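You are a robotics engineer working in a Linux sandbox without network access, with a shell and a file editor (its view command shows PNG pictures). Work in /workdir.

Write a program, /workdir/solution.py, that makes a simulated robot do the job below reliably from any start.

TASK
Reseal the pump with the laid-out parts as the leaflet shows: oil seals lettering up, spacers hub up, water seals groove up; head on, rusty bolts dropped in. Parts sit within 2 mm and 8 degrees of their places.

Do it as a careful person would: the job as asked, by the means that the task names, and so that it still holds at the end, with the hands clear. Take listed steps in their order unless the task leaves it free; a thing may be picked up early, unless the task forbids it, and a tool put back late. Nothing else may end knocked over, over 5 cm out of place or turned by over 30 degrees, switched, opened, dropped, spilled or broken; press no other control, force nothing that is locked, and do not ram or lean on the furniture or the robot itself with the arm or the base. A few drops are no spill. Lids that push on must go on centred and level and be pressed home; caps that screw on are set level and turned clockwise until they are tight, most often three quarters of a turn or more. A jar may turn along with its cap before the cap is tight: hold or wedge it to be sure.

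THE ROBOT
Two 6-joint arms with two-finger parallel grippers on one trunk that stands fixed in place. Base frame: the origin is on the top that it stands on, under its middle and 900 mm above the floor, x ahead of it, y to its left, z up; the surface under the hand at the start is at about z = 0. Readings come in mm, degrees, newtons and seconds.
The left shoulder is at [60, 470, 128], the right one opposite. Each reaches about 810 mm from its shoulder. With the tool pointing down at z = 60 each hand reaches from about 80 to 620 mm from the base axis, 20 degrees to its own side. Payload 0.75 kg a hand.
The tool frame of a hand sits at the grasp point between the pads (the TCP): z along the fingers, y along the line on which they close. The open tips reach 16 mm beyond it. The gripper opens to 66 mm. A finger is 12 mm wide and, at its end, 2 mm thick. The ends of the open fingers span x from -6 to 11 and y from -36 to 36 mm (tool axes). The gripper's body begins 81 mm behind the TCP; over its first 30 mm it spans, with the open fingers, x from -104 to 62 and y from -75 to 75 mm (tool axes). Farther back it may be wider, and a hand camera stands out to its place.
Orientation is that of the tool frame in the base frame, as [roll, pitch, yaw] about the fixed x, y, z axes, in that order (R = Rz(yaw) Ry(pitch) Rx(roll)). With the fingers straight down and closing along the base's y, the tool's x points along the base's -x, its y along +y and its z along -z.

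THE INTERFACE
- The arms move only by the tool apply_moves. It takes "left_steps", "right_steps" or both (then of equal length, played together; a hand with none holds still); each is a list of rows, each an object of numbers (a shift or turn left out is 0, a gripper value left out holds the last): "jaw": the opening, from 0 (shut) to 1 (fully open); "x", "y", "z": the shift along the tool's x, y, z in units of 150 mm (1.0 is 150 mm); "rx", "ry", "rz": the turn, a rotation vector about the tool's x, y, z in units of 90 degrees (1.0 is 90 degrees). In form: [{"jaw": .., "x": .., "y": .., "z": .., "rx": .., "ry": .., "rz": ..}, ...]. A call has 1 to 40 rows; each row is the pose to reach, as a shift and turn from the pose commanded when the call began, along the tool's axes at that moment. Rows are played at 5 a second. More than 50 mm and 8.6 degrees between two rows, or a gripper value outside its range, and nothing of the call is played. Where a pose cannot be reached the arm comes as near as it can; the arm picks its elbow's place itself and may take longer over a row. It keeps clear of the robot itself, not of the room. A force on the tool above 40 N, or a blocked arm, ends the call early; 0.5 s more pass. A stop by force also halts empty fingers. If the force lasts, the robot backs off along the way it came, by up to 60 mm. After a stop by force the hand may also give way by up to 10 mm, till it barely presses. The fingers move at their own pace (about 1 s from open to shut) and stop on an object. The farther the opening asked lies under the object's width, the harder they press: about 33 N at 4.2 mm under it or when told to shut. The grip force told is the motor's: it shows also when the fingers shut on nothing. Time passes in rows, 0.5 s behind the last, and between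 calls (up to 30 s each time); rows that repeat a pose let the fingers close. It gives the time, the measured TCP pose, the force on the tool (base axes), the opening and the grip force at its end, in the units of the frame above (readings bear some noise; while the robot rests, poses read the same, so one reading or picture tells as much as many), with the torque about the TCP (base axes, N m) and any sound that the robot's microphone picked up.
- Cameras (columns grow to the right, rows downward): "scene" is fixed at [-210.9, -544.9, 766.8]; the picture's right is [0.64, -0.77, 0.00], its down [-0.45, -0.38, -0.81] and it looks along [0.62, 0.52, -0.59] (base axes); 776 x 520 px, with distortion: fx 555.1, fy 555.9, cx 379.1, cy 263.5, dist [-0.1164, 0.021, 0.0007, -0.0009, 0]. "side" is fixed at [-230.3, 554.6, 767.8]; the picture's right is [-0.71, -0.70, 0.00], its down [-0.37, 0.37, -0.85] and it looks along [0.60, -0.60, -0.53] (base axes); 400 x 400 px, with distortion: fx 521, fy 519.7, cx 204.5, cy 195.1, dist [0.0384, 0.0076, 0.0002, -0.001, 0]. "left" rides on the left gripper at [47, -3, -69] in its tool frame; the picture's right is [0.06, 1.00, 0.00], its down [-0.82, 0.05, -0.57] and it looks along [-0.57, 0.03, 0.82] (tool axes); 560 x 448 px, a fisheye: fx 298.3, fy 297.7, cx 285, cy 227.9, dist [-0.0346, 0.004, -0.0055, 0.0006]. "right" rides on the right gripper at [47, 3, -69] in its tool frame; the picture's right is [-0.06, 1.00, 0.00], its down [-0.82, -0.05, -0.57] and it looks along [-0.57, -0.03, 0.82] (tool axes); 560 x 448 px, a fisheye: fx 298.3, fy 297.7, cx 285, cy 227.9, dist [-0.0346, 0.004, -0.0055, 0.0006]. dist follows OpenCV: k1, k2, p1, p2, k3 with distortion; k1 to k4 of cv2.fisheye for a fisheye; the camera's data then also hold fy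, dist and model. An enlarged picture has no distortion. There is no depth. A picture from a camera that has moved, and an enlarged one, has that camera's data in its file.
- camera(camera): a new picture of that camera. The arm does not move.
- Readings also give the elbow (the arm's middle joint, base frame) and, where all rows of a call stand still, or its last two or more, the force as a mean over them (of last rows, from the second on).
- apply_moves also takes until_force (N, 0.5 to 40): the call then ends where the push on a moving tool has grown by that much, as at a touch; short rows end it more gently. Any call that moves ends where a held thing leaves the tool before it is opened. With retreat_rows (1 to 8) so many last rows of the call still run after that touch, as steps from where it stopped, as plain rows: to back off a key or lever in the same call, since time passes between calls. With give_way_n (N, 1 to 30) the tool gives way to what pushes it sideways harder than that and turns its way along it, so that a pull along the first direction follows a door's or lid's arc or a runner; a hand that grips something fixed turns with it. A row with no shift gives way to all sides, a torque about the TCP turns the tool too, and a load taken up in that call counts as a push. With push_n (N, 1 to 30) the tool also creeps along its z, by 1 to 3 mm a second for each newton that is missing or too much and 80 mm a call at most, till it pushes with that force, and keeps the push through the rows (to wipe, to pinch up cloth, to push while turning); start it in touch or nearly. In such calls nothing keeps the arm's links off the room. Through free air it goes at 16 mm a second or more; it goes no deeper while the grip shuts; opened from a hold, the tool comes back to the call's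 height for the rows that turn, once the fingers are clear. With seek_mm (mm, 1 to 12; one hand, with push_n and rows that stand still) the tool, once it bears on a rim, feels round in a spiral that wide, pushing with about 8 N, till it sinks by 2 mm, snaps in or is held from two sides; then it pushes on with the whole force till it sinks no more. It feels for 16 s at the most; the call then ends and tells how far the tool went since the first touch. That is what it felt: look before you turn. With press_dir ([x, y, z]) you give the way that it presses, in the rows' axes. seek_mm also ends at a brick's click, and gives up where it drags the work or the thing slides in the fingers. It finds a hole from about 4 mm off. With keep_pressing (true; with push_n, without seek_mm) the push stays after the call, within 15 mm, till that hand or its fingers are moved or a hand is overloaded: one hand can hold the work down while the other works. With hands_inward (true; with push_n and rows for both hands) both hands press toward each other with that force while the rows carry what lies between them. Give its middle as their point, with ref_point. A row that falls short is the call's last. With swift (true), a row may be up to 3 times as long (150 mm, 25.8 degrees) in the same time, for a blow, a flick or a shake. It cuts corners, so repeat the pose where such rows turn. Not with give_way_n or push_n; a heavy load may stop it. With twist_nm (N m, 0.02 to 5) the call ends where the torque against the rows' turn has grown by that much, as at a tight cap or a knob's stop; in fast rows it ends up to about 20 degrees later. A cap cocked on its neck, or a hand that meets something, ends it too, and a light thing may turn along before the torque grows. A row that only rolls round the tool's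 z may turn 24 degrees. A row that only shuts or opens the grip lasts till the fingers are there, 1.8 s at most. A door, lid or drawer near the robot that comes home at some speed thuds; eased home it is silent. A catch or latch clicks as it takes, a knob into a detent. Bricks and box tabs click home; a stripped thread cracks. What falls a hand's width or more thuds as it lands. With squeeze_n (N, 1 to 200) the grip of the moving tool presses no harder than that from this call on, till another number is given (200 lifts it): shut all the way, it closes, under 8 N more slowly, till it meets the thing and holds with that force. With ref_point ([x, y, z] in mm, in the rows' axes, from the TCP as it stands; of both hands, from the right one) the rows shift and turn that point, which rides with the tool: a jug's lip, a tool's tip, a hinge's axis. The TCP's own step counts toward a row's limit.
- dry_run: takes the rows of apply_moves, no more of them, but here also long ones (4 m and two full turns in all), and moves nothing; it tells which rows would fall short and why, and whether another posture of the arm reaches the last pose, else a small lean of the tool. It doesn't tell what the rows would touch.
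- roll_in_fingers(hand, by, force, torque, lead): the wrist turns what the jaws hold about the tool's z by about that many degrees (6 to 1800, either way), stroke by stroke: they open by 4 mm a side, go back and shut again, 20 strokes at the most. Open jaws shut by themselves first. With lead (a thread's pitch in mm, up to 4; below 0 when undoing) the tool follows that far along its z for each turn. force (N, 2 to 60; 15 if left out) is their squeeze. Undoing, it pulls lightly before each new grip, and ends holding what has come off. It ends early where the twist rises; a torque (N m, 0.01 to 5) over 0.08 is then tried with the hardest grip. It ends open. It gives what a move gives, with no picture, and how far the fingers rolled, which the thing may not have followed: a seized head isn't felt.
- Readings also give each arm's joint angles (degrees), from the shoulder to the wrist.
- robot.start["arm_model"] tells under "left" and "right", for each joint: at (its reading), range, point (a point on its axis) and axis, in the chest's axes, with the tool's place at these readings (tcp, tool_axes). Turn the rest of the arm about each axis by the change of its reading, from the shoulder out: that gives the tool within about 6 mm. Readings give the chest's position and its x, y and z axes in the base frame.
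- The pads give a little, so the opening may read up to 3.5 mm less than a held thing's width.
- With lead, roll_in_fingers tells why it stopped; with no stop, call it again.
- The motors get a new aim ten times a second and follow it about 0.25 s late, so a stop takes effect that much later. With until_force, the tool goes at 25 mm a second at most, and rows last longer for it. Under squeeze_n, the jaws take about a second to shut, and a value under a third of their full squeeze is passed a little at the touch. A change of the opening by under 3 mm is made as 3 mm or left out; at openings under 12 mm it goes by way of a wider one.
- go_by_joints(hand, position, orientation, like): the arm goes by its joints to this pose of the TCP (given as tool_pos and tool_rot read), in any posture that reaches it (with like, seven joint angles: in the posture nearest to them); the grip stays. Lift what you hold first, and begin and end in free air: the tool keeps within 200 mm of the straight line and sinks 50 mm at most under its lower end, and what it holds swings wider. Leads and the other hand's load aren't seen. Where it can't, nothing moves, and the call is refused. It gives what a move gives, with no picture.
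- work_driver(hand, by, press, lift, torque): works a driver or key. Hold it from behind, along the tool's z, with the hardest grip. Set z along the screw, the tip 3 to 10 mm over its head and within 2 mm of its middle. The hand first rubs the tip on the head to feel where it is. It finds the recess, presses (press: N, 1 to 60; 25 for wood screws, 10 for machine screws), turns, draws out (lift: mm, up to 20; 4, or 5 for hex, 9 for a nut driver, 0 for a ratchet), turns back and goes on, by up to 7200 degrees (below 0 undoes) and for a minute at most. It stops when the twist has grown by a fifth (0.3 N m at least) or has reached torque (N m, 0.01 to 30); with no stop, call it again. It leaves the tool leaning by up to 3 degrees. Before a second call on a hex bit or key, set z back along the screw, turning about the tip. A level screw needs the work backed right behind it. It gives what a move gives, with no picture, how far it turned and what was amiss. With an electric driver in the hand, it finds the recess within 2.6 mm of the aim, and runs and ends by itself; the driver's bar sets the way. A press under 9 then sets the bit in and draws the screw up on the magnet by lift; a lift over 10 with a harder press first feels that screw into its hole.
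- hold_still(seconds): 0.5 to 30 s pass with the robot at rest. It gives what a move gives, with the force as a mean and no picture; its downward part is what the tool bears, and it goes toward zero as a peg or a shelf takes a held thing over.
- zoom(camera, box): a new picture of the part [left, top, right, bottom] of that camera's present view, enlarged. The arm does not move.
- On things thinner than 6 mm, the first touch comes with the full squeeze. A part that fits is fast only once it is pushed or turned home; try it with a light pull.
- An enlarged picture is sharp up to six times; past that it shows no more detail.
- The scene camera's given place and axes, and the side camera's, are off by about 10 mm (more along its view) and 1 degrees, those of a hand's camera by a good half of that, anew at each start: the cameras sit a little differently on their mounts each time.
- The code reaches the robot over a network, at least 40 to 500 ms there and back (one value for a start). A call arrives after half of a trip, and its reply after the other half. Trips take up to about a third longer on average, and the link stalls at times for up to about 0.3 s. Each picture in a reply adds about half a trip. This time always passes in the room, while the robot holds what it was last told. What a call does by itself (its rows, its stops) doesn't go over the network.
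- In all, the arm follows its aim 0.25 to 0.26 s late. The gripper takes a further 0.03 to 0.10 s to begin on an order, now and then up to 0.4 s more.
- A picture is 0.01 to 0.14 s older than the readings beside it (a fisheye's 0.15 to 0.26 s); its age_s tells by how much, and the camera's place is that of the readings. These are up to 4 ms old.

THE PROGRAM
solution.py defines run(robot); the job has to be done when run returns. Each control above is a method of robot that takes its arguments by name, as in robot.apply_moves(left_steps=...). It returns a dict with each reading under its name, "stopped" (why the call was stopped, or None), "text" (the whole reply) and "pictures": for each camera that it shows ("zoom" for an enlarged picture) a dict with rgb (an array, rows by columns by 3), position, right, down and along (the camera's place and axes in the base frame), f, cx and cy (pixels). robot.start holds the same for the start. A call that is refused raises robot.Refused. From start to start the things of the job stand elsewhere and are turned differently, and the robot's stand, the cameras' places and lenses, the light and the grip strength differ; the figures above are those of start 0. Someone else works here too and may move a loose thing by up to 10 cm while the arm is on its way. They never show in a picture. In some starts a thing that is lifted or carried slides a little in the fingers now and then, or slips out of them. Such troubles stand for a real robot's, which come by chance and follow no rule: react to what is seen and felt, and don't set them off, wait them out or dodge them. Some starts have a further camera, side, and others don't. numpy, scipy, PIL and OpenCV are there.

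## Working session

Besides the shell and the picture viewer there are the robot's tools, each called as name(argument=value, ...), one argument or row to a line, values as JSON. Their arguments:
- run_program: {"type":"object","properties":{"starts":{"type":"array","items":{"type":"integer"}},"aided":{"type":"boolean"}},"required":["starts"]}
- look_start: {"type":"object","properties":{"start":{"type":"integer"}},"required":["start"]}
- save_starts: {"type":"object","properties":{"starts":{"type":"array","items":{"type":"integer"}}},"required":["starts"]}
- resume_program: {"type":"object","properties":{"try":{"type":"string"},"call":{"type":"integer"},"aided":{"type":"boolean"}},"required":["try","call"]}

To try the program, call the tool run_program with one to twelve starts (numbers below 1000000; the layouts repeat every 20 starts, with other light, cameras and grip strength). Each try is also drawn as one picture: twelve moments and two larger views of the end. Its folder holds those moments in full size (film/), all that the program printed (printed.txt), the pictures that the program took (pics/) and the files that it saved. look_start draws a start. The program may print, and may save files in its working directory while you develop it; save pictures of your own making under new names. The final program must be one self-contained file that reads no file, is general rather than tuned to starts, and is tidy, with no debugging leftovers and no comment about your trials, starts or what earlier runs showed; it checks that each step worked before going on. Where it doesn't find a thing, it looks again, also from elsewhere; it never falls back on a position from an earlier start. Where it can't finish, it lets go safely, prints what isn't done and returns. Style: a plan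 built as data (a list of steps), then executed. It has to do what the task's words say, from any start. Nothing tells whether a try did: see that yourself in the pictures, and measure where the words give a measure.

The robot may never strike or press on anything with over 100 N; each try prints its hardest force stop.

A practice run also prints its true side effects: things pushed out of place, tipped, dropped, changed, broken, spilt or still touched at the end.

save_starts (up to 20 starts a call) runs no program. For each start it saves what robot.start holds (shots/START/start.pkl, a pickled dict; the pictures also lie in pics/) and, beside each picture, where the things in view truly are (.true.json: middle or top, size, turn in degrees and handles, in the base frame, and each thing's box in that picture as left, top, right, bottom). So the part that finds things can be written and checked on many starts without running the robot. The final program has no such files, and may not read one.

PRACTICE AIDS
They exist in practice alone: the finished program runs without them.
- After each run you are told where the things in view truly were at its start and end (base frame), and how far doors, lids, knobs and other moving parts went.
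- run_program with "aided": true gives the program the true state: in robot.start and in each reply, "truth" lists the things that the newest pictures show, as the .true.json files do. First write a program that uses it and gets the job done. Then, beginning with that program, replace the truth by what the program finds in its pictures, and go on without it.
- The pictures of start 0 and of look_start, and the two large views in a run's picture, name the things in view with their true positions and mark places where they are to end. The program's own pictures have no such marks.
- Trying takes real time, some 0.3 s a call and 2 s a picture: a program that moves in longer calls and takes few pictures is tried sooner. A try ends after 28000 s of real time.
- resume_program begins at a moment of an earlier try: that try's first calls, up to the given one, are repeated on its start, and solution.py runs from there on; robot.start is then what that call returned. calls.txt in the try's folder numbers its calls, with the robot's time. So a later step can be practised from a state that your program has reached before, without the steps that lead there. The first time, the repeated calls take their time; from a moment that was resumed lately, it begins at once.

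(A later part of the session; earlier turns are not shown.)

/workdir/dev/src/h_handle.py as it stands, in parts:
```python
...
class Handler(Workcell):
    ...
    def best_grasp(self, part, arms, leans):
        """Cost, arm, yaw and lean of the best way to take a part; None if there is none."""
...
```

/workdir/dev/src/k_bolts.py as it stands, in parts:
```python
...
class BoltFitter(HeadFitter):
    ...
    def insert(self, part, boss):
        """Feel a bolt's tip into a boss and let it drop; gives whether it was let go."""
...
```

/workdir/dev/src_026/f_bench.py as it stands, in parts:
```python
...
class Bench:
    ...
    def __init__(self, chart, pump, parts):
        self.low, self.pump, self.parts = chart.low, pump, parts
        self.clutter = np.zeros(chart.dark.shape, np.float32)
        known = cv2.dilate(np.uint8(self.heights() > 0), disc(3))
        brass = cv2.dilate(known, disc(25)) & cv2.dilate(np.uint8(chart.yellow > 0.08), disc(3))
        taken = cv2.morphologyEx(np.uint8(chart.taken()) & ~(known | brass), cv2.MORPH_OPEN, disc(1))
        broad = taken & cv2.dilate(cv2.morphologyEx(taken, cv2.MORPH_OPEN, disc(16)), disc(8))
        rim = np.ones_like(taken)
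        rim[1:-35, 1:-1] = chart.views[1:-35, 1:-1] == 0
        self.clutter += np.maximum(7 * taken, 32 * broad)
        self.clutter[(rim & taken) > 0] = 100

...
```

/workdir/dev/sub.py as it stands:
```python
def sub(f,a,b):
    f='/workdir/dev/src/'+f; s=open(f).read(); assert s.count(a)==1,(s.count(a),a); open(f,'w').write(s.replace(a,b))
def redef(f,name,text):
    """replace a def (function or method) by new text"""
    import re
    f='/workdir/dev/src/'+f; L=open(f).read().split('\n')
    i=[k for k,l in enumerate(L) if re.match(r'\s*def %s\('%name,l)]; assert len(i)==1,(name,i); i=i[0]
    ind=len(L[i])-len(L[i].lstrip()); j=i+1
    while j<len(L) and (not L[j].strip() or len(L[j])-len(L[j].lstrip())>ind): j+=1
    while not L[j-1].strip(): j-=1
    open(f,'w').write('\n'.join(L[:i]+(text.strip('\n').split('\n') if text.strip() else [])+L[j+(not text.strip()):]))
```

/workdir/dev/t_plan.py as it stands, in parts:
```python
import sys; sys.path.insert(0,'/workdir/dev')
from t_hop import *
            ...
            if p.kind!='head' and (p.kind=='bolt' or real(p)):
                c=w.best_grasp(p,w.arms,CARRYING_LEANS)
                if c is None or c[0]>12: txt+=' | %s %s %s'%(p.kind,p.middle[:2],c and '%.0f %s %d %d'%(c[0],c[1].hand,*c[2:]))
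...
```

View /tmp/m.png

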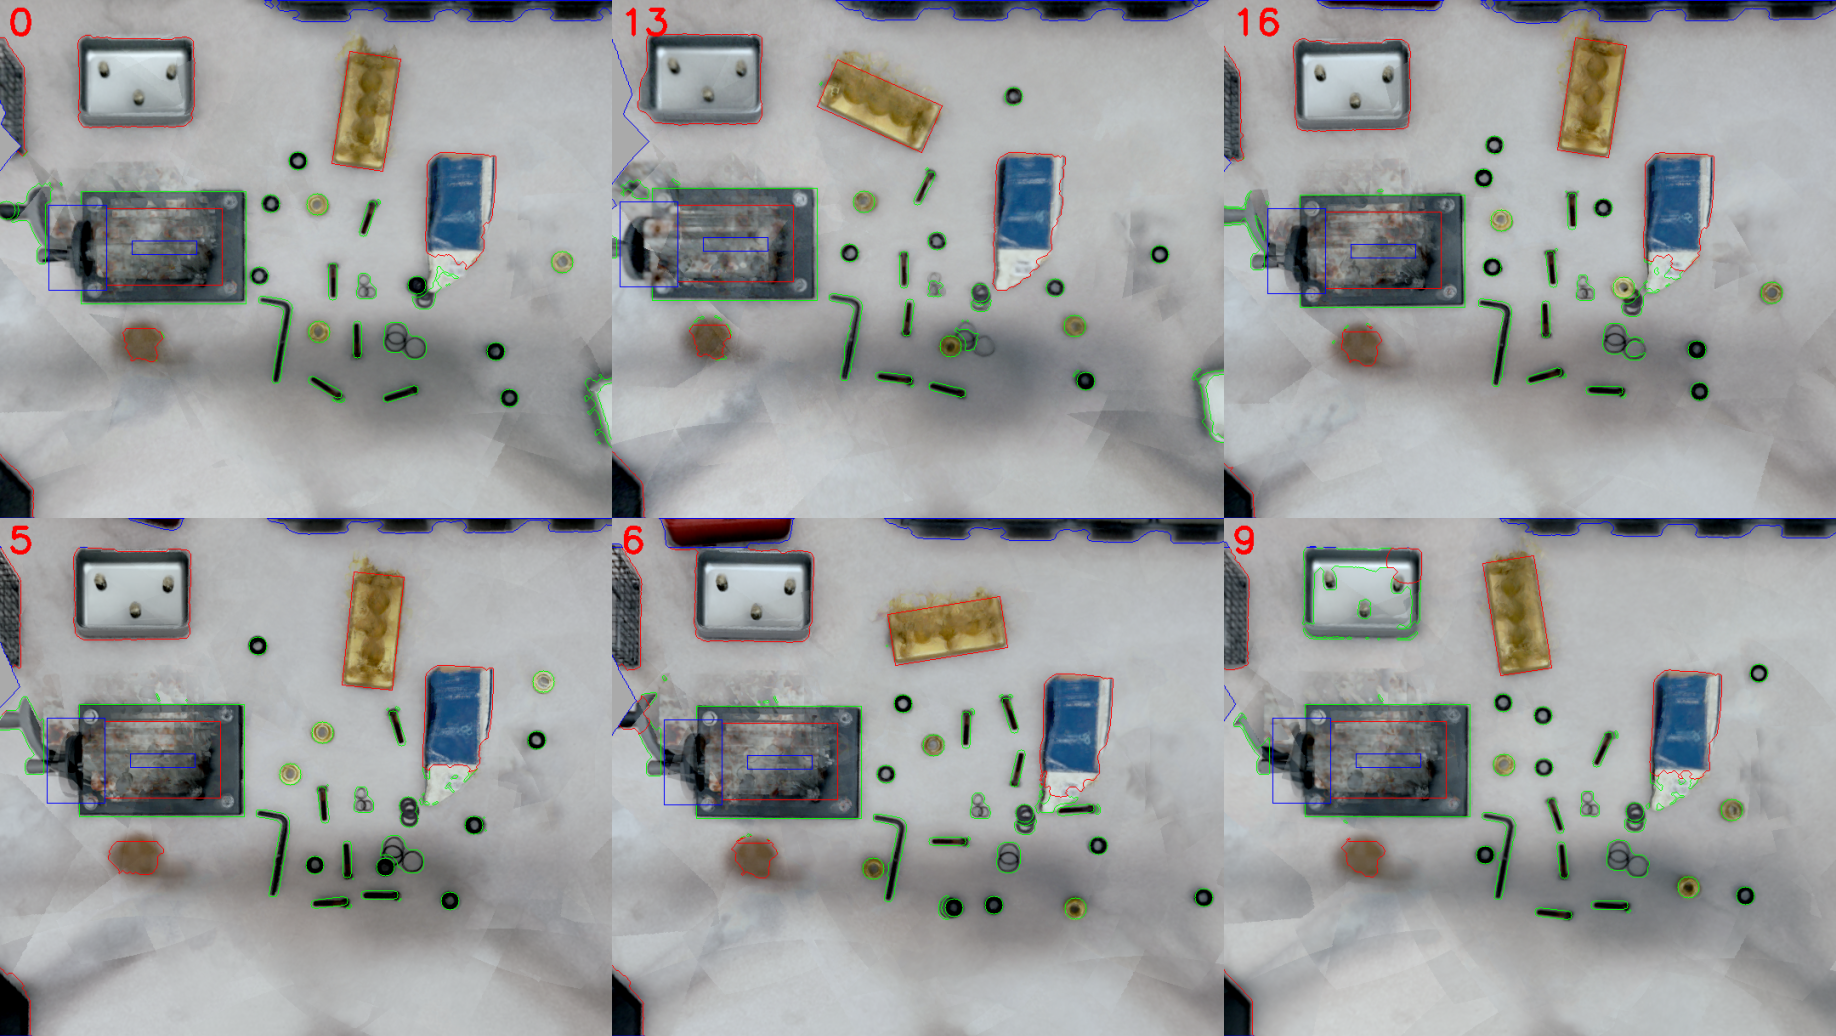

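```bash
cd /workdir && python - <<'E'
import sys; sys.path.insert(0,'/workdir/dev')
from sub import *
sub('f_bench.py','np.maximum(7 * taken, 32 * broad)','np.maximum(7 * taken, 19 * broad)')
s=open('dev/t_plan.py').read()
s=s.replace("""                c=w.best_grasp(p,w.arms,CARRYING_LEANS)""","""                w.parts[0].hold=1 if p.kind=='bolt' else None
                c=w.best_grasp(p,w.arms,CARRYING_LEANS)""")
open('dev/t_plan.py','w').write(s)
E
(python dev/t_plan.py rings > /tmp/o1.txt 2>&1 &) ; python dev/t_plan.py head; grep '|' /tmp/o1.txt
```

```text
0  | r q3 44 tilt 28 rise 38 waist 44 twist -50 -> (151,116) r 365 carry 2.8s
1  | r q3 50 tilt 54 rise 38 waist -4 twist 40 -> (504,92) r 582 | l q3 63 tilt 33 rise 38 waist -44 twist -90 -> (147,46) r 432 carry 2.3s
2  | l q3 60 tilt 47 rise 38 waist -32 twist 140 -> (173,77) r 408 carry 0.3s
3  | l q3 58 tilt 48 rise 38 waist -24 twist 70 -> (172,64) r 421 carry 3.3s
4  | l q3 71 tilt 40 rise 26 waist -24 twist 110 -> (159,89) r 392 carry 0.4s
5  | r q3 51 tilt 28 rise 38 waist 44 twist -50 -> (159,111) r 372 carry 2.9s
6  | l q3 61 tilt 54 rise 38 waist -28 twist -50 -> (168,-70) r 551 | r q3 85 tilt 26 rise 26 waist 12 twist -110 -> (137,79) r 397 carry 1.0s
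7  | l q3 56 tilt 48 rise 26 waist -40 twist -90 -> (152,56) r 423 carry 0.5s
8  | l q3 77 tilt 33 rise 26 waist -32 twist 120 -> (151,90) r 390 carry 0.3s
9  | l q3 49 tilt 40 rise 26 waist -36 twist 100 -> (153,27) r 452 carry 0.4s
10  | r q3 52 tilt 19 rise 38 waist 40 twist -110 -> (133,20) r 455 | l q3 107 tilt 19 rise 26 waist 0 twist 80 -> (178,91) r 396 carry 5.9s
11  | r q3 60 tilt 54 rise 26 waist 20 twist -50 -> (501,94) r 579 | l q3 58 tilt 28 rise 26 waist -32 twist 80 -> (166,20) r 461 carry 3.3s
12  | l q3 80 tilt 26 rise 38 waist -44 twist -120 -> (148,72) r 406 carry 0.3s
13  | l q3 43 tilt 28 rise 38 waist -44 twist -90 -> (147,-13) r 491 | r q3 68 tilt 19 rise 26 waist 0 twist 130 -> (153,105) r 375 carry 1.0s
14  | l q3 80 tilt 26 rise 26 waist -44 twist 120 -> (154,76) r 404 carry 0.2s
15  | l q3 64 tilt 48 rise 38 waist -32 twist 110 -> (164,74) r 409 carry 0.2s
16  | r q3 37 tilt 28 rise 38 waist 44 twist -90 -> (150,61) r 418 carry 1.9s
17  | l q3 77 tilt 47 rise 38 waist -40 twist -130 -> (147,120) r 360 carry 0.2s
18  | l q3 74 tilt 33 rise 26 waist -44 twist 120 -> (147,75) r 404 carry 0.2s
19  | l q3 64 tilt 33 rise 26 waist -40 twist 130 -> (132,50) r 426 carry 0.3s
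2  | oil seal [359. -77.] 15 right 50 -25 0.5s
3  | bolt [402. -42.] 14 right 12 -30 0.3s
6  | bolt [430. -17.] 15 left 0 -45 | bolt [ 336. -146.] None 0.5s
8  | oil seal [554.   1.] 15 right 40 -35 | bolt [496.  19.] 16 right 12 -35 0.4s
11  | bolt [471. -78.] None 0.4s
14  | bolt [507.  33.] None 0.4s
15  | oil seal [347. -79.] 25 left -100 -35 0.4s
18  | oil seal [555.   3.] 17 right 40 -35 0.4s
```

```bash
cd /workdir; ls; ls dev dev/src; wc -l dev/src/*; cat dev/devlib.py
```

```text
dev
mont.py
pics
runs
shots
solution.py
start0
dev:
__pycache__
ba.py
devlib.py
exp1.py
exp2.py
exp3.py
exp3b.py
exp4.py
exp4b.py
exp5.py
exp6.py
exp7.py
exp8.py
exp9.py
fitshape.py
fr.py
gauge.py
geo.py
holds.py
joints.py
kfit.py
kin.py
lag.py
lib0.py
mapdev.py
multi.py
old_edges.py
pics.py
src
src_025
src_026
sub.py
t_hop.py
t_insp.py
t_map.py
t_plan.py

dev/src:
a_core.py
b_edges.py
c_parts.py
d_map.py
e_see.py
f_bench.py
g_stock.py
h_handle.py
i_rings.py
j_head.py
k_bolts.py
z_plan.py
   660 dev/src/a_core.py
   183 dev/src/b_edges.py
   136 dev/src/c_parts.py
   115 dev/src/d_map.py
   176 dev/src/e_see.py
   111 dev/src/f_bench.py
   181 dev/src/g_stock.py
   175 dev/src/h_handle.py
   161 dev/src/i_rings.py
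   233 dev/src/j_head.py
    65 dev/src/k_bolts.py
    56 dev/src/z_plan.py
  2252 total
import sys, pickle, time, os, glob, types, builtins, json
import numpy as np
np.set_printoptions(suppress=True,linewidth=200,precision=2)
def source(): return '\n\n'.join(open(f).read().rstrip()+'\n' for f in sorted(glob.glob('/workdir/dev/src/*.py')))
def load():
    m=types.ModuleType('sol'); src=source(); fn='/tmp/sol_%d.py'%(hash(src)%10**8); open(fn,'w').write(src); exec(compile(src,fn,'exec'),m.__dict__); sys.modules['sol']=m; return m
class Proxy:
    """logs every call to log.pkl (a stream)"""
    def __init__(s,robot):
        s._r=robot; s.start=robot.start; s.Refused=robot.Refused; s._f=open('log.pkl','wb'); s.n=0; s._dump(('start',{},robot.start)); s.out=open('out.txt','w')
    def _dump(s,e):
        import cv2
        n,k,r=e; r=dict(r)
        if r.get('pictures'): r['pictures']={c:dict(p,rgb=cv2.imencode('.png',p['rgb'],[cv2.IMWRITE_PNG_COMPRESSION,1])[1]) for c,p in r['pictures'].items()}
        pickle.dump((n,k,r),s._f); s._f.flush()
    def say(s,*a): builtins.print('[%d]'%s.n,*a,file=s.out,flush=True)
    def __getattr__(s,name):
        def f(**k):
            t=time.time(); r=getattr(s._r,name)(**k); s.n+=1; s._dump((name,k,dict(r,real=time.time()-t)))
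            if r.get('stopped'): s.say('STOPPED',r['stopped'])
            return r
        return f
def readlog(run):
    import cv2
    f=open(f'/workdir/runs/{run}/log.pkl','rb'); L=[]
    while True:
        try: L.append(pickle.load(f))
        except Exception: break
    return L
def dec(r):
    import cv2
    r=dict(r)
    if r.get('pictures'): r['pictures']={c:dict(p,rgb=cv2.imdecode(p['rgb'],1)) for c,p in r['pictures'].items()}
    return r
class Fake:
    def __init__(s,L): s.start=dec(L[0][2]); s.Refused=Exception
def rebuild(S,run,upto=None):
    """arms and pictures of a logged run (pictures carry .n, the call number)"""
    L=readlog(run); rb=Fake(L); arms={h:S.Arm(rb,h) for h in S.HANDS}; P=[]
    for n,(name,k,r) in enumerate(L[:upto]):
        if n==0: continue
        if 'left_tool_pos' in r:
            for a in arms.values(): a.note(r)
        if name in('camera','zoom') and k['camera'] in arms:
            p=S.Picture(list(dec(r)['pictures'].values())[0],arms[k['camera']]); p.n=n; P.append(p)
    return L,arms,P
def truth(i):
    T={}
    for c in ['scene','left','right','side']:
        for th in json.load(open(f'/workdir/shots/{i%20}/pics/000_{c}.true.json'))['things']: T[(th['name'],tuple(th['centre']))]=th
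    return list(T.values())
def calibrated(S,run,upto=None):
    """rebuild + calibration from the first 20 survey pictures, cached"""
    L,arms,P=rebuild(S,run,upto); f=f'/workdir/runs/{run}/cal.pkl'
    if not os.path.exists(f):
        sv=[]
        for h in S.HANDS: sv+=[p for p in P if p.arm is arms[h] and p.dist is not None][:len(S.SURVEY)]
        X=S.calibrate(list(arms.values()),sv); savecal(arms.values(),f,X)
    loadcal(S,arms.values(),f)
    for p in P: p.locate()
    for a in arms.values():
        own=[p for p in P if p.arm is a and p.dist is not None][:len(S.SURVEY)]
        if len(own)==len(S.SURVEY): a.open_view=S.open_view(own)
    return L,arms,P
def savecal(arms,f,X=None):
    pickle.dump(dict({a.hand:(a.offset,a.mount.p,a.mount.rot,a.given_mount.p,a.given_mount.rot,a.given_bias) for a in arms},X=X),open(f,'wb'))
def loadcal(S,arms,f):
    C=pickle.load(open(f,'rb'))
    for a in arms:
        c=C[a.hand]; a.offset=c[0]; a.mount=S.Pose(c[1],c[2]); a.given_mount=S.Pose(c[3],c[4]); a.given_bias=c[5]
    return C.get('X')
def show(ims,out='/tmp/m.png',cols=2,scale=1.0):
    sys.path.insert(0,'/workdir'); from mont import mont
    mont([np.ascontiguousarray(np.clip(i[...,::-1] if i.ndim==3 else i,0,255).astype(np.uint8)) for i in ims],out,cols,scale)
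def gam(im,g=0.55): return (255*(np.clip(im,0,255)/255.)**g).astype(np.uint8)
def draw(p,outs,g=0.55,im=None,col=(0,255,0),sc=1):
    import cv2
    if im is None:
        im=gam(p.rgb,g).copy()
        if sc!=1: im=cv2.resize(im,None,fx=sc,fy=sc,interpolation=cv2.INTER_CUBIC)
    for o in (outs if isinstance(outs,list) else [outs]):
        for u,v in zip(p.project(o.points),o.visible):
            if v and np.abs(u).max()<3000: cv2.circle(im,tuple(np.int32(((u+0.5)*sc-0.5)*8).tolist()),8,col,-1,cv2.LINE_AA,3)
    return im
def commands(S,L,hand):
    """commanded pose after each call, None where unknown"""
    from scipy.spatial.transform import Rotation
    out=[]; c=None
    for name,k,r in L:
        if name=='go_by_joints' and k['hand']==hand: c=S.Pose(k['position'],Rotation.from_euler('xyz',k['orientation'],degrees=True).as_matrix())
        if name=='apply_moves' and hand+'_steps' in k and c is not None:
            w=k[hand+'_steps'][-1]; c=c@S.Pose(150*np.array([w[a] for a in 'xyz']),S.turn(90*np.array([w['r'+a] for a in 'xyz'])))
            if r['stopped'] or 'out of reach' in r['text']: c=None
        out.append(c)
    return out
def fmt(a):
    if isinstance(a,(float,np.floating)): return '%.2f'%a
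    if isinstance(a,(list,tuple)): return '['+' '.join(map(fmt,a))+']'
    return str(a)
def begin(S,robot):
    r=Proxy(robot); S.note=lambda *a: r.say(*map(fmt,a)); return r
def checkpoint(w,r,tag):
    for a in w.arms: a.robot=None
    pickle.dump(w,open('ck_%s.pkl'%tag,'wb'))
    for a in w.arms: a.robot=r
    r.say('CHECKPOINT',tag)
def restore(S,r,run,tag):
    w=pickle.load(open(f'/workdir/runs/{run}/ck_{tag}.pkl','rb'))
    for a in w.arms: a.robot=r
    savecal(w.arms,'cal.pkl')
    return w
def which():
    import re
    return int(re.search(r'start(\d+)',os.getcwd())[1])
```

```bash
cd /workdir; cat dev/src/a_core.py
```

```text
import math
from functools import partial
from itertools import product

import cv2
import numpy as np
from scipy import ndimage
from scipy.spatial.transform import Rotation

UP = np.array([0.0, 0.0, 1.0])
EX, EY = np.eye(3)[:2]
HANDS = ("left", "right")


class Failed(Exception):
    """A step could not be done."""


class Lost(Failed):
    """A thing is not where it was thought to be; a new look round may help."""


# ---------------------------------------------------------------- geometry

def vec(*values):
    return np.array(values, float)


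def norm(v):
    return float(np.linalg.norm(v))


def unit(v):
    v = np.asarray(v, float)
    return v / (np.linalg.norm(v, axis=-1, keepdims=True) + 1e-12)


def turn(rotvec):
    """Rotation matrix of a rotation vector in degrees."""
    return cv2.Rodrigues(np.radians(np.asarray(rotvec, float)))[0]


def turn_of(rot):
    return np.degrees(Rotation.from_matrix(rot).as_rotvec())


def rot_y(deg):
    c, s = math.cos(math.radians(deg)), math.sin(math.radians(deg))
    return np.array([[c, 0, s], [0, 1, 0], [-s, 0, c]])


def rot_z(deg):
    c, s = math.cos(math.radians(deg)), math.sin(math.radians(deg))
    return np.array([[c, -s, 0], [s, c, 0], [0, 0, 1]])


def swing(a, b):
    """The least rotation that takes direction a to direction b."""
    axis = np.cross(unit(a), unit(b))
    return turn(unit(axis) * math.degrees(math.atan2(norm(axis), unit(a) @ unit(b))))


def angle_between(a, b):
    return math.degrees(math.acos(np.clip(unit(a) @ unit(b), -1, 1)))


def heading(v):
    return math.degrees(math.atan2(v[1], v[0]))


def wrap(deg):
    return (deg + 180) % 360 - 180


def nearest_rotation(m):
    u, _, vt = np.linalg.svd(m)
    return u @ vt


def attitude(yaw, lean=0.0):
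    """Fingers down, the camera looking toward yaw; a positive lean raises the camera."""
    return rot_z(yaw) @ rot_y(180 + lean)


class Pose:
    """A rigid transform."""

    def __init__(self, p, rot):
        self.p, self.rot = np.asarray(p, float), np.asarray(rot, float)

    def __matmul__(self, other):
        return Pose(self.p + self.rot @ other.p, self.rot @ other.rot)

    def __call__(self, points):
        return np.asarray(points, float) @ self.rot.T + self.p

    def inv(self):
        return Pose(-self.rot.T @ self.p, self.rot.T)

    def shifted(self, d):
        return Pose(self.p + d, self.rot)

    def toward(self, other, part):
        w = turn_of(self.rot.T @ other.rot)
        return Pose(self.p + part * (other.p - self.p), self.rot @ turn(part * w))


def pose_at(point, in_tool, rot):
    """The tool pose of this rotation that brings a point of the tool to a place."""
    return Pose(point - rot @ in_tool, rot)


class Kinematics:
    """An arm with a spherical wrist, its lengths taken from the robot's arm model."""

    JOINTS = [0, 1, 3, 4, 5, 6]

    def __init__(self, model, chest):
        axes = unit(np.array(model["axis"])[self.JOINTS])
        points = np.array(model["point"])[self.JOINTS] + chest
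        link = Pose(np.zeros(3), np.eye(3))
        zero_axes, zero_points = [], []
        for axis, point, at in zip(axes, points, np.array(model["at"])[self.JOINTS]):
            zero_axes.append(link.rot @ axis)
            zero_points.append(link(point))
            back = turn(-at * axis)
            link = link @ Pose(point - back @ point, back)
        self.sign = np.round(np.sum(zero_axes, axis=1))
        self.range = np.array(model["range"])[self.JOINTS]
        self.shoulder = zero_points[1]
        upper = zero_points[2] - self.shoulder
        self.upper = norm(upper)
        self.crank = math.degrees(math.atan2(upper[0], upper[2]))
        self.fore = norm(zero_points[4] - zero_points[2])
        self.hand = norm(link(np.array(model["tcp"]) + chest) - zero_points[4])

    def frames(self, q):
        """The elbow, the wrist and the tool's pose."""
        t = q * self.sign
        base = rot_z(t[0])
        elbow = self.shoulder + self.upper * (base @ rot_y(t[1] + self.crank))[:, 2]
        fore = base @ rot_y(t[1] + t[2])
        wrist = elbow + self.fore * fore[:, 2]
        rot = fore @ rot_z(t[3]) @ rot_y(t[4]) @ rot_z(t[5])
        return elbow, wrist, Pose(wrist + self.hand * rot[:, 2], rot)

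    def forward(self, q):
        return self.frames(q)[2]

    def inverse(self, pose, near=None):
        """Joint angles with the wrist bent down (or nearest to `near`); None out of reach."""
        w = pose.p - self.hand * pose.rot[:, 2] - self.shoulder
        bend = (w @ w - self.upper ** 2 - self.fore ** 2) / (2 * self.upper * self.fore)
        if abs(bend) > 1:
            if near is None:
                return None
            bend = np.sign(bend)
        bend = math.acos(bend)
        rise = math.atan2(math.hypot(w[0], w[1]), w[2]) - math.atan2(
            self.fore * math.sin(bend), self.upper + self.fore * math.cos(bend))
        t = [heading(w), math.degrees(rise) - self.crank, math.degrees(bend) + self.crank]
        m = (rot_z(t[0]) @ rot_y(t[1] + t[2])).T @ pose.rot
        t += [heading(m[:, 2]), math.degrees(math.acos(np.clip(m[2, 2], -1, 1))),
              heading((-m[2, 0], m[2, 1]))]
        q = np.array(t) * self.sign
        if near is None:
            return q
        other = q * [1, 1, 1, 1, -1, 1] + [0, 0, 0, 180, 0, 180]
        options = [near + wrap(o - near) for o in (q, other)]
        return min(options, key=lambda o: np.abs(o - near).sum())

    def jacobian(self, q, in_tool):
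        """Shift of a point of the tool (mm) and the tool's turn, per degree of each joint."""
        here = self.forward(q)
        columns = []
        for d in np.eye(6) * 0.01:
            there = self.forward(q + d)
            spin = there.rot @ here.rot.T
            columns.append(np.r_[there(in_tool) - here(in_tool),
                                 np.degrees([spin[2, 1], spin[0, 2], spin[1, 0]])] * 100)
        return np.array(columns).T


# ---------------------------------------------------------------- pictures

class Picture:
    """A hand camera's picture; its pose follows the arm's present calibration."""

    def __init__(self, data, arm):
        self.rgb = np.ascontiguousarray(data["rgb"])
        self.height, self.width = self.rgb.shape[:2]
        self.focal = vec(data["f"], data.get("fy", data["f"]))
        self.centre = vec(data["cx"], data["cy"])
        self.dist = np.array(data["dist"], float) if data.get("model") == "fisheye" else None
        axes = np.array([data["right"], data["down"], data["along"]], float).T
        self.given = Pose(data["position"], nearest_rotation(axes))
        self.arm, self.jaw, self.tool_read = arm, arm.jaw, arm.read_pose()
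        self.locate()

    def locate(self):
        self.q = self.arm.joints_of_camera(self.given, self.tool_read)
        self.tool = self.arm.true_pose(self.q)
        self.camera = self.tool @ self.arm.mount

    def stretch(self, angle):
        k, a = self.dist, angle * angle
        return 1 + a * (k[0] + a * (k[1] + a * (k[2] + a * k[3])))

    def pixels(self, local):
        """Pixels of points given in the camera's frame."""
        if self.dist is None:
            return self.centre + self.focal * local[..., :2] / np.maximum(local[..., 2:], 1e-6)
        r = np.hypot(local[..., 0], local[..., 1]) + 1e-12
        angle = np.minimum(np.arctan2(r, local[..., 2]), 1.25)
        return self.centre + self.focal * local[..., :2] * (angle * self.stretch(angle) / r)[..., None]

    def project(self, points):
        return self.pixels((np.asarray(points, float) - self.camera.p) @ self.camera.rot)

    def rays(self, uv):
        """Directions of pixels in the camera's frame."""
        xy = (np.asarray(uv, float) - self.centre) / self.focal
        if self.dist is None:
            return unit(np.concatenate([xy, np.ones_like(xy[..., :1])], -1))
        r = np.linalg.norm(xy, axis=-1, keepdims=True) + 1e-12
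        angle = r
        for _ in range(8):
            angle = r / self.stretch(np.minimum(angle, 1.25))
        return np.concatenate([xy / r * np.sin(angle), np.cos(angle)], -1)

    def on_level(self, uv, z):
        d = self.rays(uv) @ self.camera.rot.T
        return self.camera.p + d * ((z - self.camera.p[2]) / d[..., 2])[..., None]

    def shows(self, uv, margin=0):
        inside = ((uv[..., 0] >= margin) & (uv[..., 0] <= self.width - 1 - margin)
                  & (uv[..., 1] >= margin) & (uv[..., 1] <= self.height - 1 - margin))
        if self.dist is None:
            return inside
        return inside & (np.linalg.norm((uv - self.centre) / self.focal, axis=-1) < 0.93)

    def sample(self, image, uv):
        """Values of an image of this picture's size at a 2-D array of pixels."""
        uv = uv.astype(np.float32)
        return cv2.remap(image, uv[..., 0], uv[..., 1], cv2.INTER_LINEAR,
                         borderMode=cv2.BORDER_REPLICATE)

    def gray(self):
        return cv2.cvtColor(self.rgb.astype(np.float32), cv2.COLOR_RGB2GRAY)


# ---------------------------------------------------------------- the arm

OPEN = 66.0
TIP = vec(2.8, 0.5, 16)  # the middle of the fingers' ends, in the tool's frame
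WAIST, SHOULDER, ELBOW, FOREARM, WRIST, ROLL = range(6)
STIFFNESS = vec(0.75, 3.6, 3.8, 1.0, 1.5, 0.5)  # N m a degree


class Arm:
    """One arm: its calibration, its commanded pose and its moves, all in true coordinates."""

    def __init__(self, robot, hand):
        start = robot.start
        self.robot, self.hand, self.side = robot, hand, 1 if hand == "left" else -1
        self.kin = Kinematics(start["arm_model"][hand], np.array(start["chest position"]))
        self.reading = start
        self.q = np.array(start[hand + "_joint angles"])[Kinematics.JOINTS]
        self.note(start)
        self.command, self.load = self.read_pose(), 0.0
        self.offset = np.zeros(6)
        camera = start["pictures"][hand]
        axes = nearest_rotation(np.array([camera["right"], camera["down"], camera["along"]]).T)
        self.given_mount = self.read_pose().inv() @ Pose(camera["position"], axes)
        self.given_bias = np.zeros(3)
        self.mount = self.given_mount
        self.lens = Picture(camera, self)

    def read_pose(self):
        rot = Rotation.from_euler("xyz", self.reading[self.hand + "_tool_rot"], degrees=True)
        return Pose(self.reading[self.hand + "_tool_pos"], rot.as_matrix())

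    def note(self, reading):
        self.reading = reading
        self.jaw = reading[self.hand + "_gripper_width"]
        near = np.array(reading[self.hand + "_joint angles"])[Kinematics.JOINTS]
        self.q = self.kin.inverse(self.read_pose(), near)

    def joints_of_camera(self, given, tool_read):
        pose = given.shifted(-self.given_bias) @ self.given_mount.inv()
        return self.kin.inverse(pose, self.kin.inverse(tool_read, self.q))

    def true_pose(self, q=None):
        return self.kin.forward((self.q if q is None else q) + self.offset)

    def joints(self, pose, near=None):
        """Joint readings at which the tool truly has this pose."""
        q = self.kin.inverse(pose, None if near is None else near + self.offset)
        return None if q is None else q - self.offset

    def margin(self, q):
        """Degrees that this posture keeps from the joints' limits and from singular postures."""
        if q is None:
            return -99.0
        limits = min((q - self.kin.range[:, 0]).min(), (self.kin.range[:, 1] - q).min())
        return min(limits, q[2] - self.kin.crank - 10, abs(q[4]) - 12)

    def strain(self, q):
        """How ill a posture suits fine work; infinite if it cannot be taken."""
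        if self.margin(q) < 3 or q[ELBOW] < 42:
            return math.inf
        return (max(0, 62 - q[ELBOW]) + 0.4 * max(0, abs(q[FOREARM]) - 55) + max(0, 30 - q[WRIST])
                + 0.1 * max(0, abs(q[ROLL]) - 90) + 0.3 * max(0, q[WRIST] - 110))

    def look(self):
        data = self.robot.camera(camera=self.hand)["pictures"][self.hand]
        return self.seen(data)

    def zoom(self, points, margin=0.0):
        """An enlarged picture round these points."""
        points = np.atleast_2d(points)
        camera = self.true_pose() @ self.mount
        uv = self.lens.pixels(camera.inv()(points))
        pad = margin * self.lens.focal[0] / norm(points.mean(0) - camera.p)
        half = min(max((uv.max(0) - uv.min(0)).max() / 2 + pad, 42), 200)
        size = vec(self.lens.width, self.lens.height)
        middle = np.clip((uv.max(0) + uv.min(0)) / 2, half, size - half)
        box = [int(round(v)) for v in np.r_[middle - half, middle + half]]
        return self.seen(self.robot.zoom(camera=self.hand, box=box)["pictures"]["zoom"])

    def seen(self, data):
        picture = Picture(data, self)
        self.q = picture.q
        return picture

    def play(self, poses, jaws, **options):
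        """Send commanded poses as rows, in as few calls as the limits allow; gives why it stopped."""
        queue, last = [], self.command
        for pose, jaw in zip(poses, jaws):
            count = math.ceil(max(norm(pose.p - last.p) / 48, norm(turn_of(last.rot.T @ pose.rot)) / 8, 1))
            queue += [(last.toward(pose, (k + 1) / count), jaw) for k in range(count)]
            last = pose
        stopped = None
        while queue and not stopped:
            rows = []
            for pose, jaw in queue[:40]:
                step = self.command.inv() @ pose
                spin = turn_of(step.rot)
                if norm(spin) > 150:
                    break
                row = dict(zip(("x", "y", "z", "rx", "ry", "rz"),
                               map(float, np.r_[step.p / 150, spin / 90])))
                if jaw is not None:
                    row["jaw"] = float(np.clip(jaw / OPEN, 0, 1))
                rows.append(row)
            self.note(self.robot.apply_moves(**{self.hand + "_steps": rows}, **options))
            self.command, queue = queue[len(rows) - 1][0], queue[len(rows):]
            stopped = self.reading["stopped"] or ("out of reach" in self.reading["text"] and "out of reach")
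        if stopped:
            self.take_command()
        return stopped

    def droop(self, q):
        """How far each joint hangs behind its command by gravity, and trails it by friction."""
        elbow, wrist, tool = self.kin.frames(q)
        t = q * self.kin.sign
        fore = rot_z(t[0]) @ rot_y(t[1] + t[2])
        out = (elbow - self.kin.shoulder) @ rot_z(t[0])[:, 0] / self.kin.upper
        lever = np.cross(UP, tool.rot[:, 2])
        roll, pitch = lever @ fore[:, 2], lever @ (fore @ rot_z(t[3]))[:, 1]
        sag = vec(0, -0.56 - 0.84 * out, -0.48, 0.37 * roll, -0.18 * pitch, 0)
        friction = vec(0.14, 0.5 + 0.48 * abs(out), 0.38, 0.13, 0.16, 0.1)
        if self.load:
            extra = self.load * self.kin.jacobian(q, TIP)[2] * 57.3 / 1000 / STIFFNESS
            sag, friction = sag + extra, friction + 0.3 * np.abs(extra)
        return sag, friction

    def take_command(self):
        """Give an absolute command for the present posture, so that the commanded pose is known."""
        pose = self.kin.forward(self.q + self.droop(self.q)[0])
        angles = Rotation.from_matrix(pose.rot).as_euler("xyz", degrees=True)
        try:
            self.note(self.robot.go_by_joints(hand=self.hand, position=pose.p.tolist(), orientation=angles.tolist(),
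                                              like=self.reading[self.hand + "_joint angles"]))
        except self.robot.Refused:
            pose = self.read_pose()
        self.command = pose

    def steps(self, start, goal, pace, straight):
        """Joint angles from start to goal, along a line in space or in the joints."""
        a, b = self.kin.forward(start), self.kin.forward(goal)
        count = max(1, math.ceil(norm(b.p - a.p) / pace))
        while True:
            path = [start]
            for k in range(1, count + 1):
                q = start + (goal - start) * k / count
                path.append(self.kin.inverse(a.toward(b, k / count), q) if straight else q)
            poses = [self.kin.forward(q) for q in path]
            most = max(max(norm(v.p - u.p) / pace, norm(turn_of(u.rot.T @ v.rot)) / 5)
                       for u, v in zip(poses, poses[1:]))
            if most <= 1.001:
                return path[1:]
            count = math.ceil(count * most)

    def follow(self, legs, jaw=None, rest=1, **options):
        """Go through legs of (joint angles, mm a row, straight).

        A joint that moves is led by its friction; one that stands keeps its command.
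        """
        path, commands = [self.q], []
        for goal, pace, straight in legs:
            path += self.steps(path[-1], goal, pace, straight)
        sag, friction = self.droop(self.q)
        lead = np.clip(self.kin.inverse(self.command, self.q) - self.q - sag, -friction - 0.3, friction + 0.3)
        for before, q in zip(path, path[1:]):
            sag, friction = self.droop(q)
            moving = np.clip((q - before) / 0.04, -1, 1)
            lead = friction * moving + (1 - np.abs(moving)) * lead
            commands.append(self.kin.forward(q + sag + lead))
        commands += commands[-1:] * rest
        return self.play(commands, [jaw] * len(commands), **options)

    def move(self, *poses, pace=25.0, **options):
        """Go in straight lines through true poses."""
        legs, q = [], self.q
        for pose in poses:
            q = self.joints(pose, q)
            legs.append((q, pace, True))
        return self.follow(legs, **options)

    def route(self, goal, height, pace=35.0):
        """Legs that rise, swing over at this height of the fingertips, and come down to a true pose."""
        legs = []
        for pose, near in ((self.true_pose(), self.q), (goal, None)):
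            rise = max(0.0, height - pose(TIP)[2])
            while rise > 5 and self.margin(self.joints(pose.shifted(rise * UP))) < 0:
                rise -= 5
            legs.append((self.joints(pose.shifted(rise * UP), near), pace, near is not None))
        return legs + [(self.joints(goal), pace * 0.6, True)]

    def travel(self, goal, height, **options):
        return self.follow(self.route(goal, height), **options)

    def grip(self, width, squeeze=200):
        self.play([self.command] * 2, [width] * 2, squeeze_n=squeeze)

    def relax(self):
        """Stay in place, and press on nothing."""
        self.play([self.kin.forward(self.q + self.droop(self.q)[0])] * 2, [None] * 2)

    def lacking(self, point, target):
        """Turns of shoulder, forearm and wrist that bring a point of the tool to a target, and their mm."""
        joints, turns = [SHOULDER, FOREARM, WRIST], np.zeros(6)
        slopes = self.kin.jacobian(self.q + self.offset, point)[:3]
        for _ in range(2):
            turns[joints] += np.linalg.solve(slopes[:, joints], target - self.true_pose(self.q + turns)(point))
        return turns, turns * np.linalg.norm(slopes, axis=0), slopes

    def above(self, pose, height):
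        """Joint angles from which the shoulder alone lowers the tool by this height to a pose."""
        q = self.joints(pose, self.q)
        q[SHOULDER] += height / self.kin.jacobian(q, TIP)[2, SHOULDER]
        return q

    def align(self, point, target, within, tries=6):
        """Aim the wrist so that the shoulder alone will lower a point of the tool onto a target.

        The joints stick and slip, so each try backs off by a degree and lands anew.
        """
        extra = np.zeros(6)
        for _ in range(tries):
            turns, miss, slopes = self.lacking(point, target)
            if math.hypot(miss[FOREARM], miss[WRIST]) < within:
                break
            wanted = np.isin(np.arange(6), (FOREARM, WRIST)) & (np.abs(miss) > 0.6 * within)
            goal = self.q + wanted * turns
            back = wanted * np.where(slopes[2] > -0.3, 0.8, -0.8)
            self.follow([(goal + back, 25, False), (goal + wanted * extra, 2, False)])
            extra = np.clip(extra + 0.6 * wanted * (goal - self.q), -0.5, 0.5)

    def lower(self, point, z, pace=3.0, urges=0, **options):
        """Bring a point of the tool to a level by the shoulder alone, urging it on where it stays higher."""
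        def shoulder_turn():
            miss = z - self.true_pose()(point)[2]
            return np.eye(6)[SHOULDER] * miss / self.kin.jacobian(self.q, point)[2, SHOULDER]

        self.follow([(self.q + shoulder_turn(), pace, False)], **options)
        for _ in range(urges):
            if self.true_pose()(point)[2] > z + 0.6:
                aim = self.kin.forward(self.kin.inverse(self.command, self.q) + 0.8 * shoulder_turn())
                self.play([aim] * 2, [None] * 2)

    def rise(self, height, pace=8.0, **options):
        return self.move(self.true_pose().shifted(height * UP), pace=pace, **options)


# ---------------------------------------------------------------- self-calibration

def skew(v):
    return np.cross(np.eye(3), v[..., None, :])


def find_features(picture):
    gray = (255 * (picture.gray() / 255) ** 0.6).astype(np.uint8)
    gray = cv2.resize(gray, None, fx=2, fy=2, interpolation=cv2.INTER_CUBIC)
    sift = cv2.SIFT_create(nfeatures=1500, contrastThreshold=0.012)
    keys, codes = sift.detectAndCompute(gray, cv2.resize(picture.arm.open_view, None, fx=2, fy=2))
    uv = (np.array([k.pt for k in keys]) + 0.25) / 2 - 0.5
    return picture.rays(uv), np.sqrt(codes / codes.sum(1, keepdims=True))


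def feature_tracks(pictures):
    """Lists of (picture index, ray) that show one and the same spot of the room."""
    features = [find_features(p) for p in pictures]
    parent = {}

    def root(key):
        while parent.setdefault(key, key) != key:
            key = parent[key]
        return key

    for i, (rays_i, codes_i) in enumerate(features):
        for j, (rays_j, codes_j) in enumerate(features[:i]):
            likeness = codes_i @ codes_j.T
            best = likeness.argmax(1)
            top = np.sqrt(np.maximum(1 - np.partition(likeness, -2, axis=1)[:, -2:], 0))
            a = np.flatnonzero(top[:, 1] < 0.78 * top[:, 0])
            b = best[a]
            one, two = pictures[i].camera, pictures[j].camera
            plane = unit(np.cross(two.p - one.p, rays_i[a] @ one.rot.T))
            fits = np.abs(np.sum(plane * (rays_j[b] @ two.rot.T), 1)) < 0.22
            a, b = a[fits], b[fits]
            if len(a) < 14:
                continue
            _, inlier = cv2.findEssentialMat(
                rays_i[a, :2] / rays_i[a, 2:], rays_j[b, :2] / rays_j[b, 2:], np.eye(3),
                cv2.RANSAC, 0.999, 0.003)
            if inlier is not None and inlier.sum() >= 14:
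                for k in np.flatnonzero(inlier):
                    parent[root((i, a[k]))] = root((j, b[k]))
    groups = {}
    for key in list(parent):
        groups.setdefault(root(key), []).append(key)
    return [[(i, features[i][0][k]) for i, k in group] for group in groups.values()
            if len(group) >= 3 and len({i for i, _ in group}) == len(group)]


def crossing(origins, directions):
    """The point nearest to some rays, and how well they fix it."""
    across = np.eye(3) - directions[:, :, None] * directions[:, None, :]
    total = across.sum(0) + 1e-9 * np.eye(3)
    return np.linalg.solve(total, np.einsum("nij,nj->i", across, origins)), np.linalg.eigvalsh(total)[0]


def open_view(pictures):
    """The part of a hand camera's pictures that its own dark fingers leave free."""
    bright = np.percentile([p.gray() for p in pictures], 85, axis=0)
    return cv2.erode(np.uint8(bright > 0.4 * np.percentile(bright, 80)), np.ones((11, 11)))


def fit_given_mount(arm, pictures):
    """How the camera's given place relates to the tool's reading."""
    rots = [p.tool_read.rot.T @ p.given.rot for p in pictures]
    rows = [np.c_[p.tool_read.rot, np.eye(3)] for p in pictures] + [0.2 * np.eye(6)[3:]]
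    gaps = [p.given.p - p.tool_read.p for p in pictures] + [np.zeros(3)]
    x = np.linalg.lstsq(np.vstack(rows), np.concatenate(gaps), rcond=None)[0]
    arm.given_mount, arm.given_bias = Pose(x[:3], nearest_rotation(np.mean(rots, 0))), x[3:]
    arm.mount = arm.given_mount


def calibrate(arms, pictures):
    """Bundle adjustment of the joints' zero errors and the cameras' mounts; gives the spots."""
    for arm in arms:
        own = [p for p in pictures if p.arm is arm]
        arm.open_view, arm.offset = open_view(own), np.zeros(6)
        fit_given_mount(arm, own)
    for picture in pictures:
        picture.locate()
    tracks, spots = [], []
    for track in feature_tracks(pictures):
        spot, strength = crossing(np.array([pictures[i].camera.p for i, _ in track]),
                                  np.array([pictures[i].camera.rot @ ray for i, ray in track]))
        if strength > 0.02:
            tracks.append(track)
            spots.append(spot)
    if len(tracks) < 60:
        raise Lost("too few features to calibrate the hand cameras")
    spots = np.array(spots)
    view = np.array([i for track in tracks for i, _ in track])
    spot = np.array([k for k, track in enumerate(tracks) for _ in track])
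    ray = np.array([r for track in tracks for _, r in track])
    spread = np.r_[np.tile([2, 2, 2, 6, 2, 2, 6, 6, 8, 0.5, 0.5, 0.5], len(arms)),
                   np.tile([0.2, 0.2, 0.2, 0.03, 0.03, 0.03], len(pictures))]
    x = np.zeros(len(spread))
    first = 12 * len(arms)
    for scale in (30, 20, 10, 10, 5, 5, 3, 2, 1.5, 1, 1, 0.7, 0.7, 0.5, 0.5, 0.5, 0.5, 0.5):
        places, rots = [], []
        slopes = np.zeros((len(pictures), 6, len(x)))
        for i, picture in enumerate(pictures):
            k, arm, own = 12 * arms.index(picture.arm), picture.arm, slice(first + 6 * i, first + 6 * i + 6)
            places.append(picture.camera.p + x[own][:3])
            rots.append(turn(x[own][3:]) @ picture.camera.rot)
            slopes[i, :, k:k + 6] = arm.kin.jacobian(picture.q + arm.offset, arm.mount.p)
            slopes[i, :3, k + 6:k + 9] = slopes[i, 3:, k + 9:k + 12] = picture.tool.rot
            slopes[i, :, own] = np.eye(6)
        to_spot = spots[spot] - np.array(places)[view]
        d, seen = unit(to_spot), np.einsum("nij,nj->ni", np.array(rots)[view], ray)
        error = 300 * (d - seen)
        miss = np.linalg.norm(error, axis=1)
        weight = 3 / np.sqrt(1 + (miss / scale) ** 2)[:, None, None]
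        by_spot = (300 * weight * (np.eye(3) - d[:, :, None] * d[:, None, :])
                   / np.linalg.norm(to_spot, axis=1)[:, None, None])
        by_x = np.concatenate([-by_spot, np.radians(300) * weight * skew(seen)], 2) @ slopes[view]
        error = error[:, :, None] * weight
        own = np.tile(1e-5 * np.eye(3), (len(spots), 1, 1))
        mixed, pull = np.zeros((len(spots), 3, len(x))), np.zeros((len(spots), 3, 1))
        for total, term in ((own, by_spot), (mixed, by_x), (pull, error)):
            np.add.at(total, spot, by_spot.transpose(0, 2, 1) @ term)
        inverse = np.linalg.inv(own)
        flat, shared = by_x.reshape(-1, len(x)), mixed.reshape(-1, len(x))
        step = np.linalg.solve(
            flat.T @ flat - shared.T @ (inverse @ mixed).reshape(-1, len(x)) + np.diag(spread ** -2),
            shared.T @ (inverse @ pull).ravel() - flat.T @ error.ravel() - x / spread ** 2)
        spots -= (inverse @ (pull + mixed @ step[:, None]))[:, :, 0]
        x += step
        for k, arm in enumerate(arms):
            part = x[12 * k:12 * k + 12]
            arm.offset = part[:6].copy()
            arm.mount = Pose(arm.given_mount.p + part[6:9], turn(part[9:]) @ arm.given_mount.rot)
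        for picture in pictures:
            picture.locate()
    if np.median(miss) > 0.8:
        raise Lost("the hand cameras' pictures do not agree")
    good = np.bincount(spot, miss > 1, len(spots)) == 0
    return spots[good]


SURVEY = [  # x, y toward the hand's own side, z, yaw toward that side, lean, sideways lean
    (390, 240, 210, 0, 25, 0),
    (330, 130, 130, 50, 0, 0),
    (260, 120, 200, 20, 20, -15),
    (260, 20, 160, -60, 5, 0),
    (370, 60, 150, -110, -5, -10),
    (420, 20, 140, -45, -15, 0),
    (490, 120, 150, -20, -5, -10),
    (470, 200, 200, -80, 10, -15),
    (400, 200, 240, -130, 15, 10),
    (400, 160, 260, -30, -5, 20),
]


def survey_poses(arm, round_number):
    dx, dy, dz, dyaw = ((0, 0, 0, 0), (-30, 40, 10, 15), (-15, 70, 25, -20))[round_number % 3]
    for x, y, z, yaw, lean, sideways in SURVEY:
        yield Pose((x + dx, arm.side * (y + dy), z + dz),
                   attitude(arm.side * (yaw + dyaw), lean) @ turn((arm.side * sideways, 0, 0)))


def park(arm):
    arm.travel(Pose((270, arm.side * 420, 240), attitude(-arm.side * 15)), 200)
```

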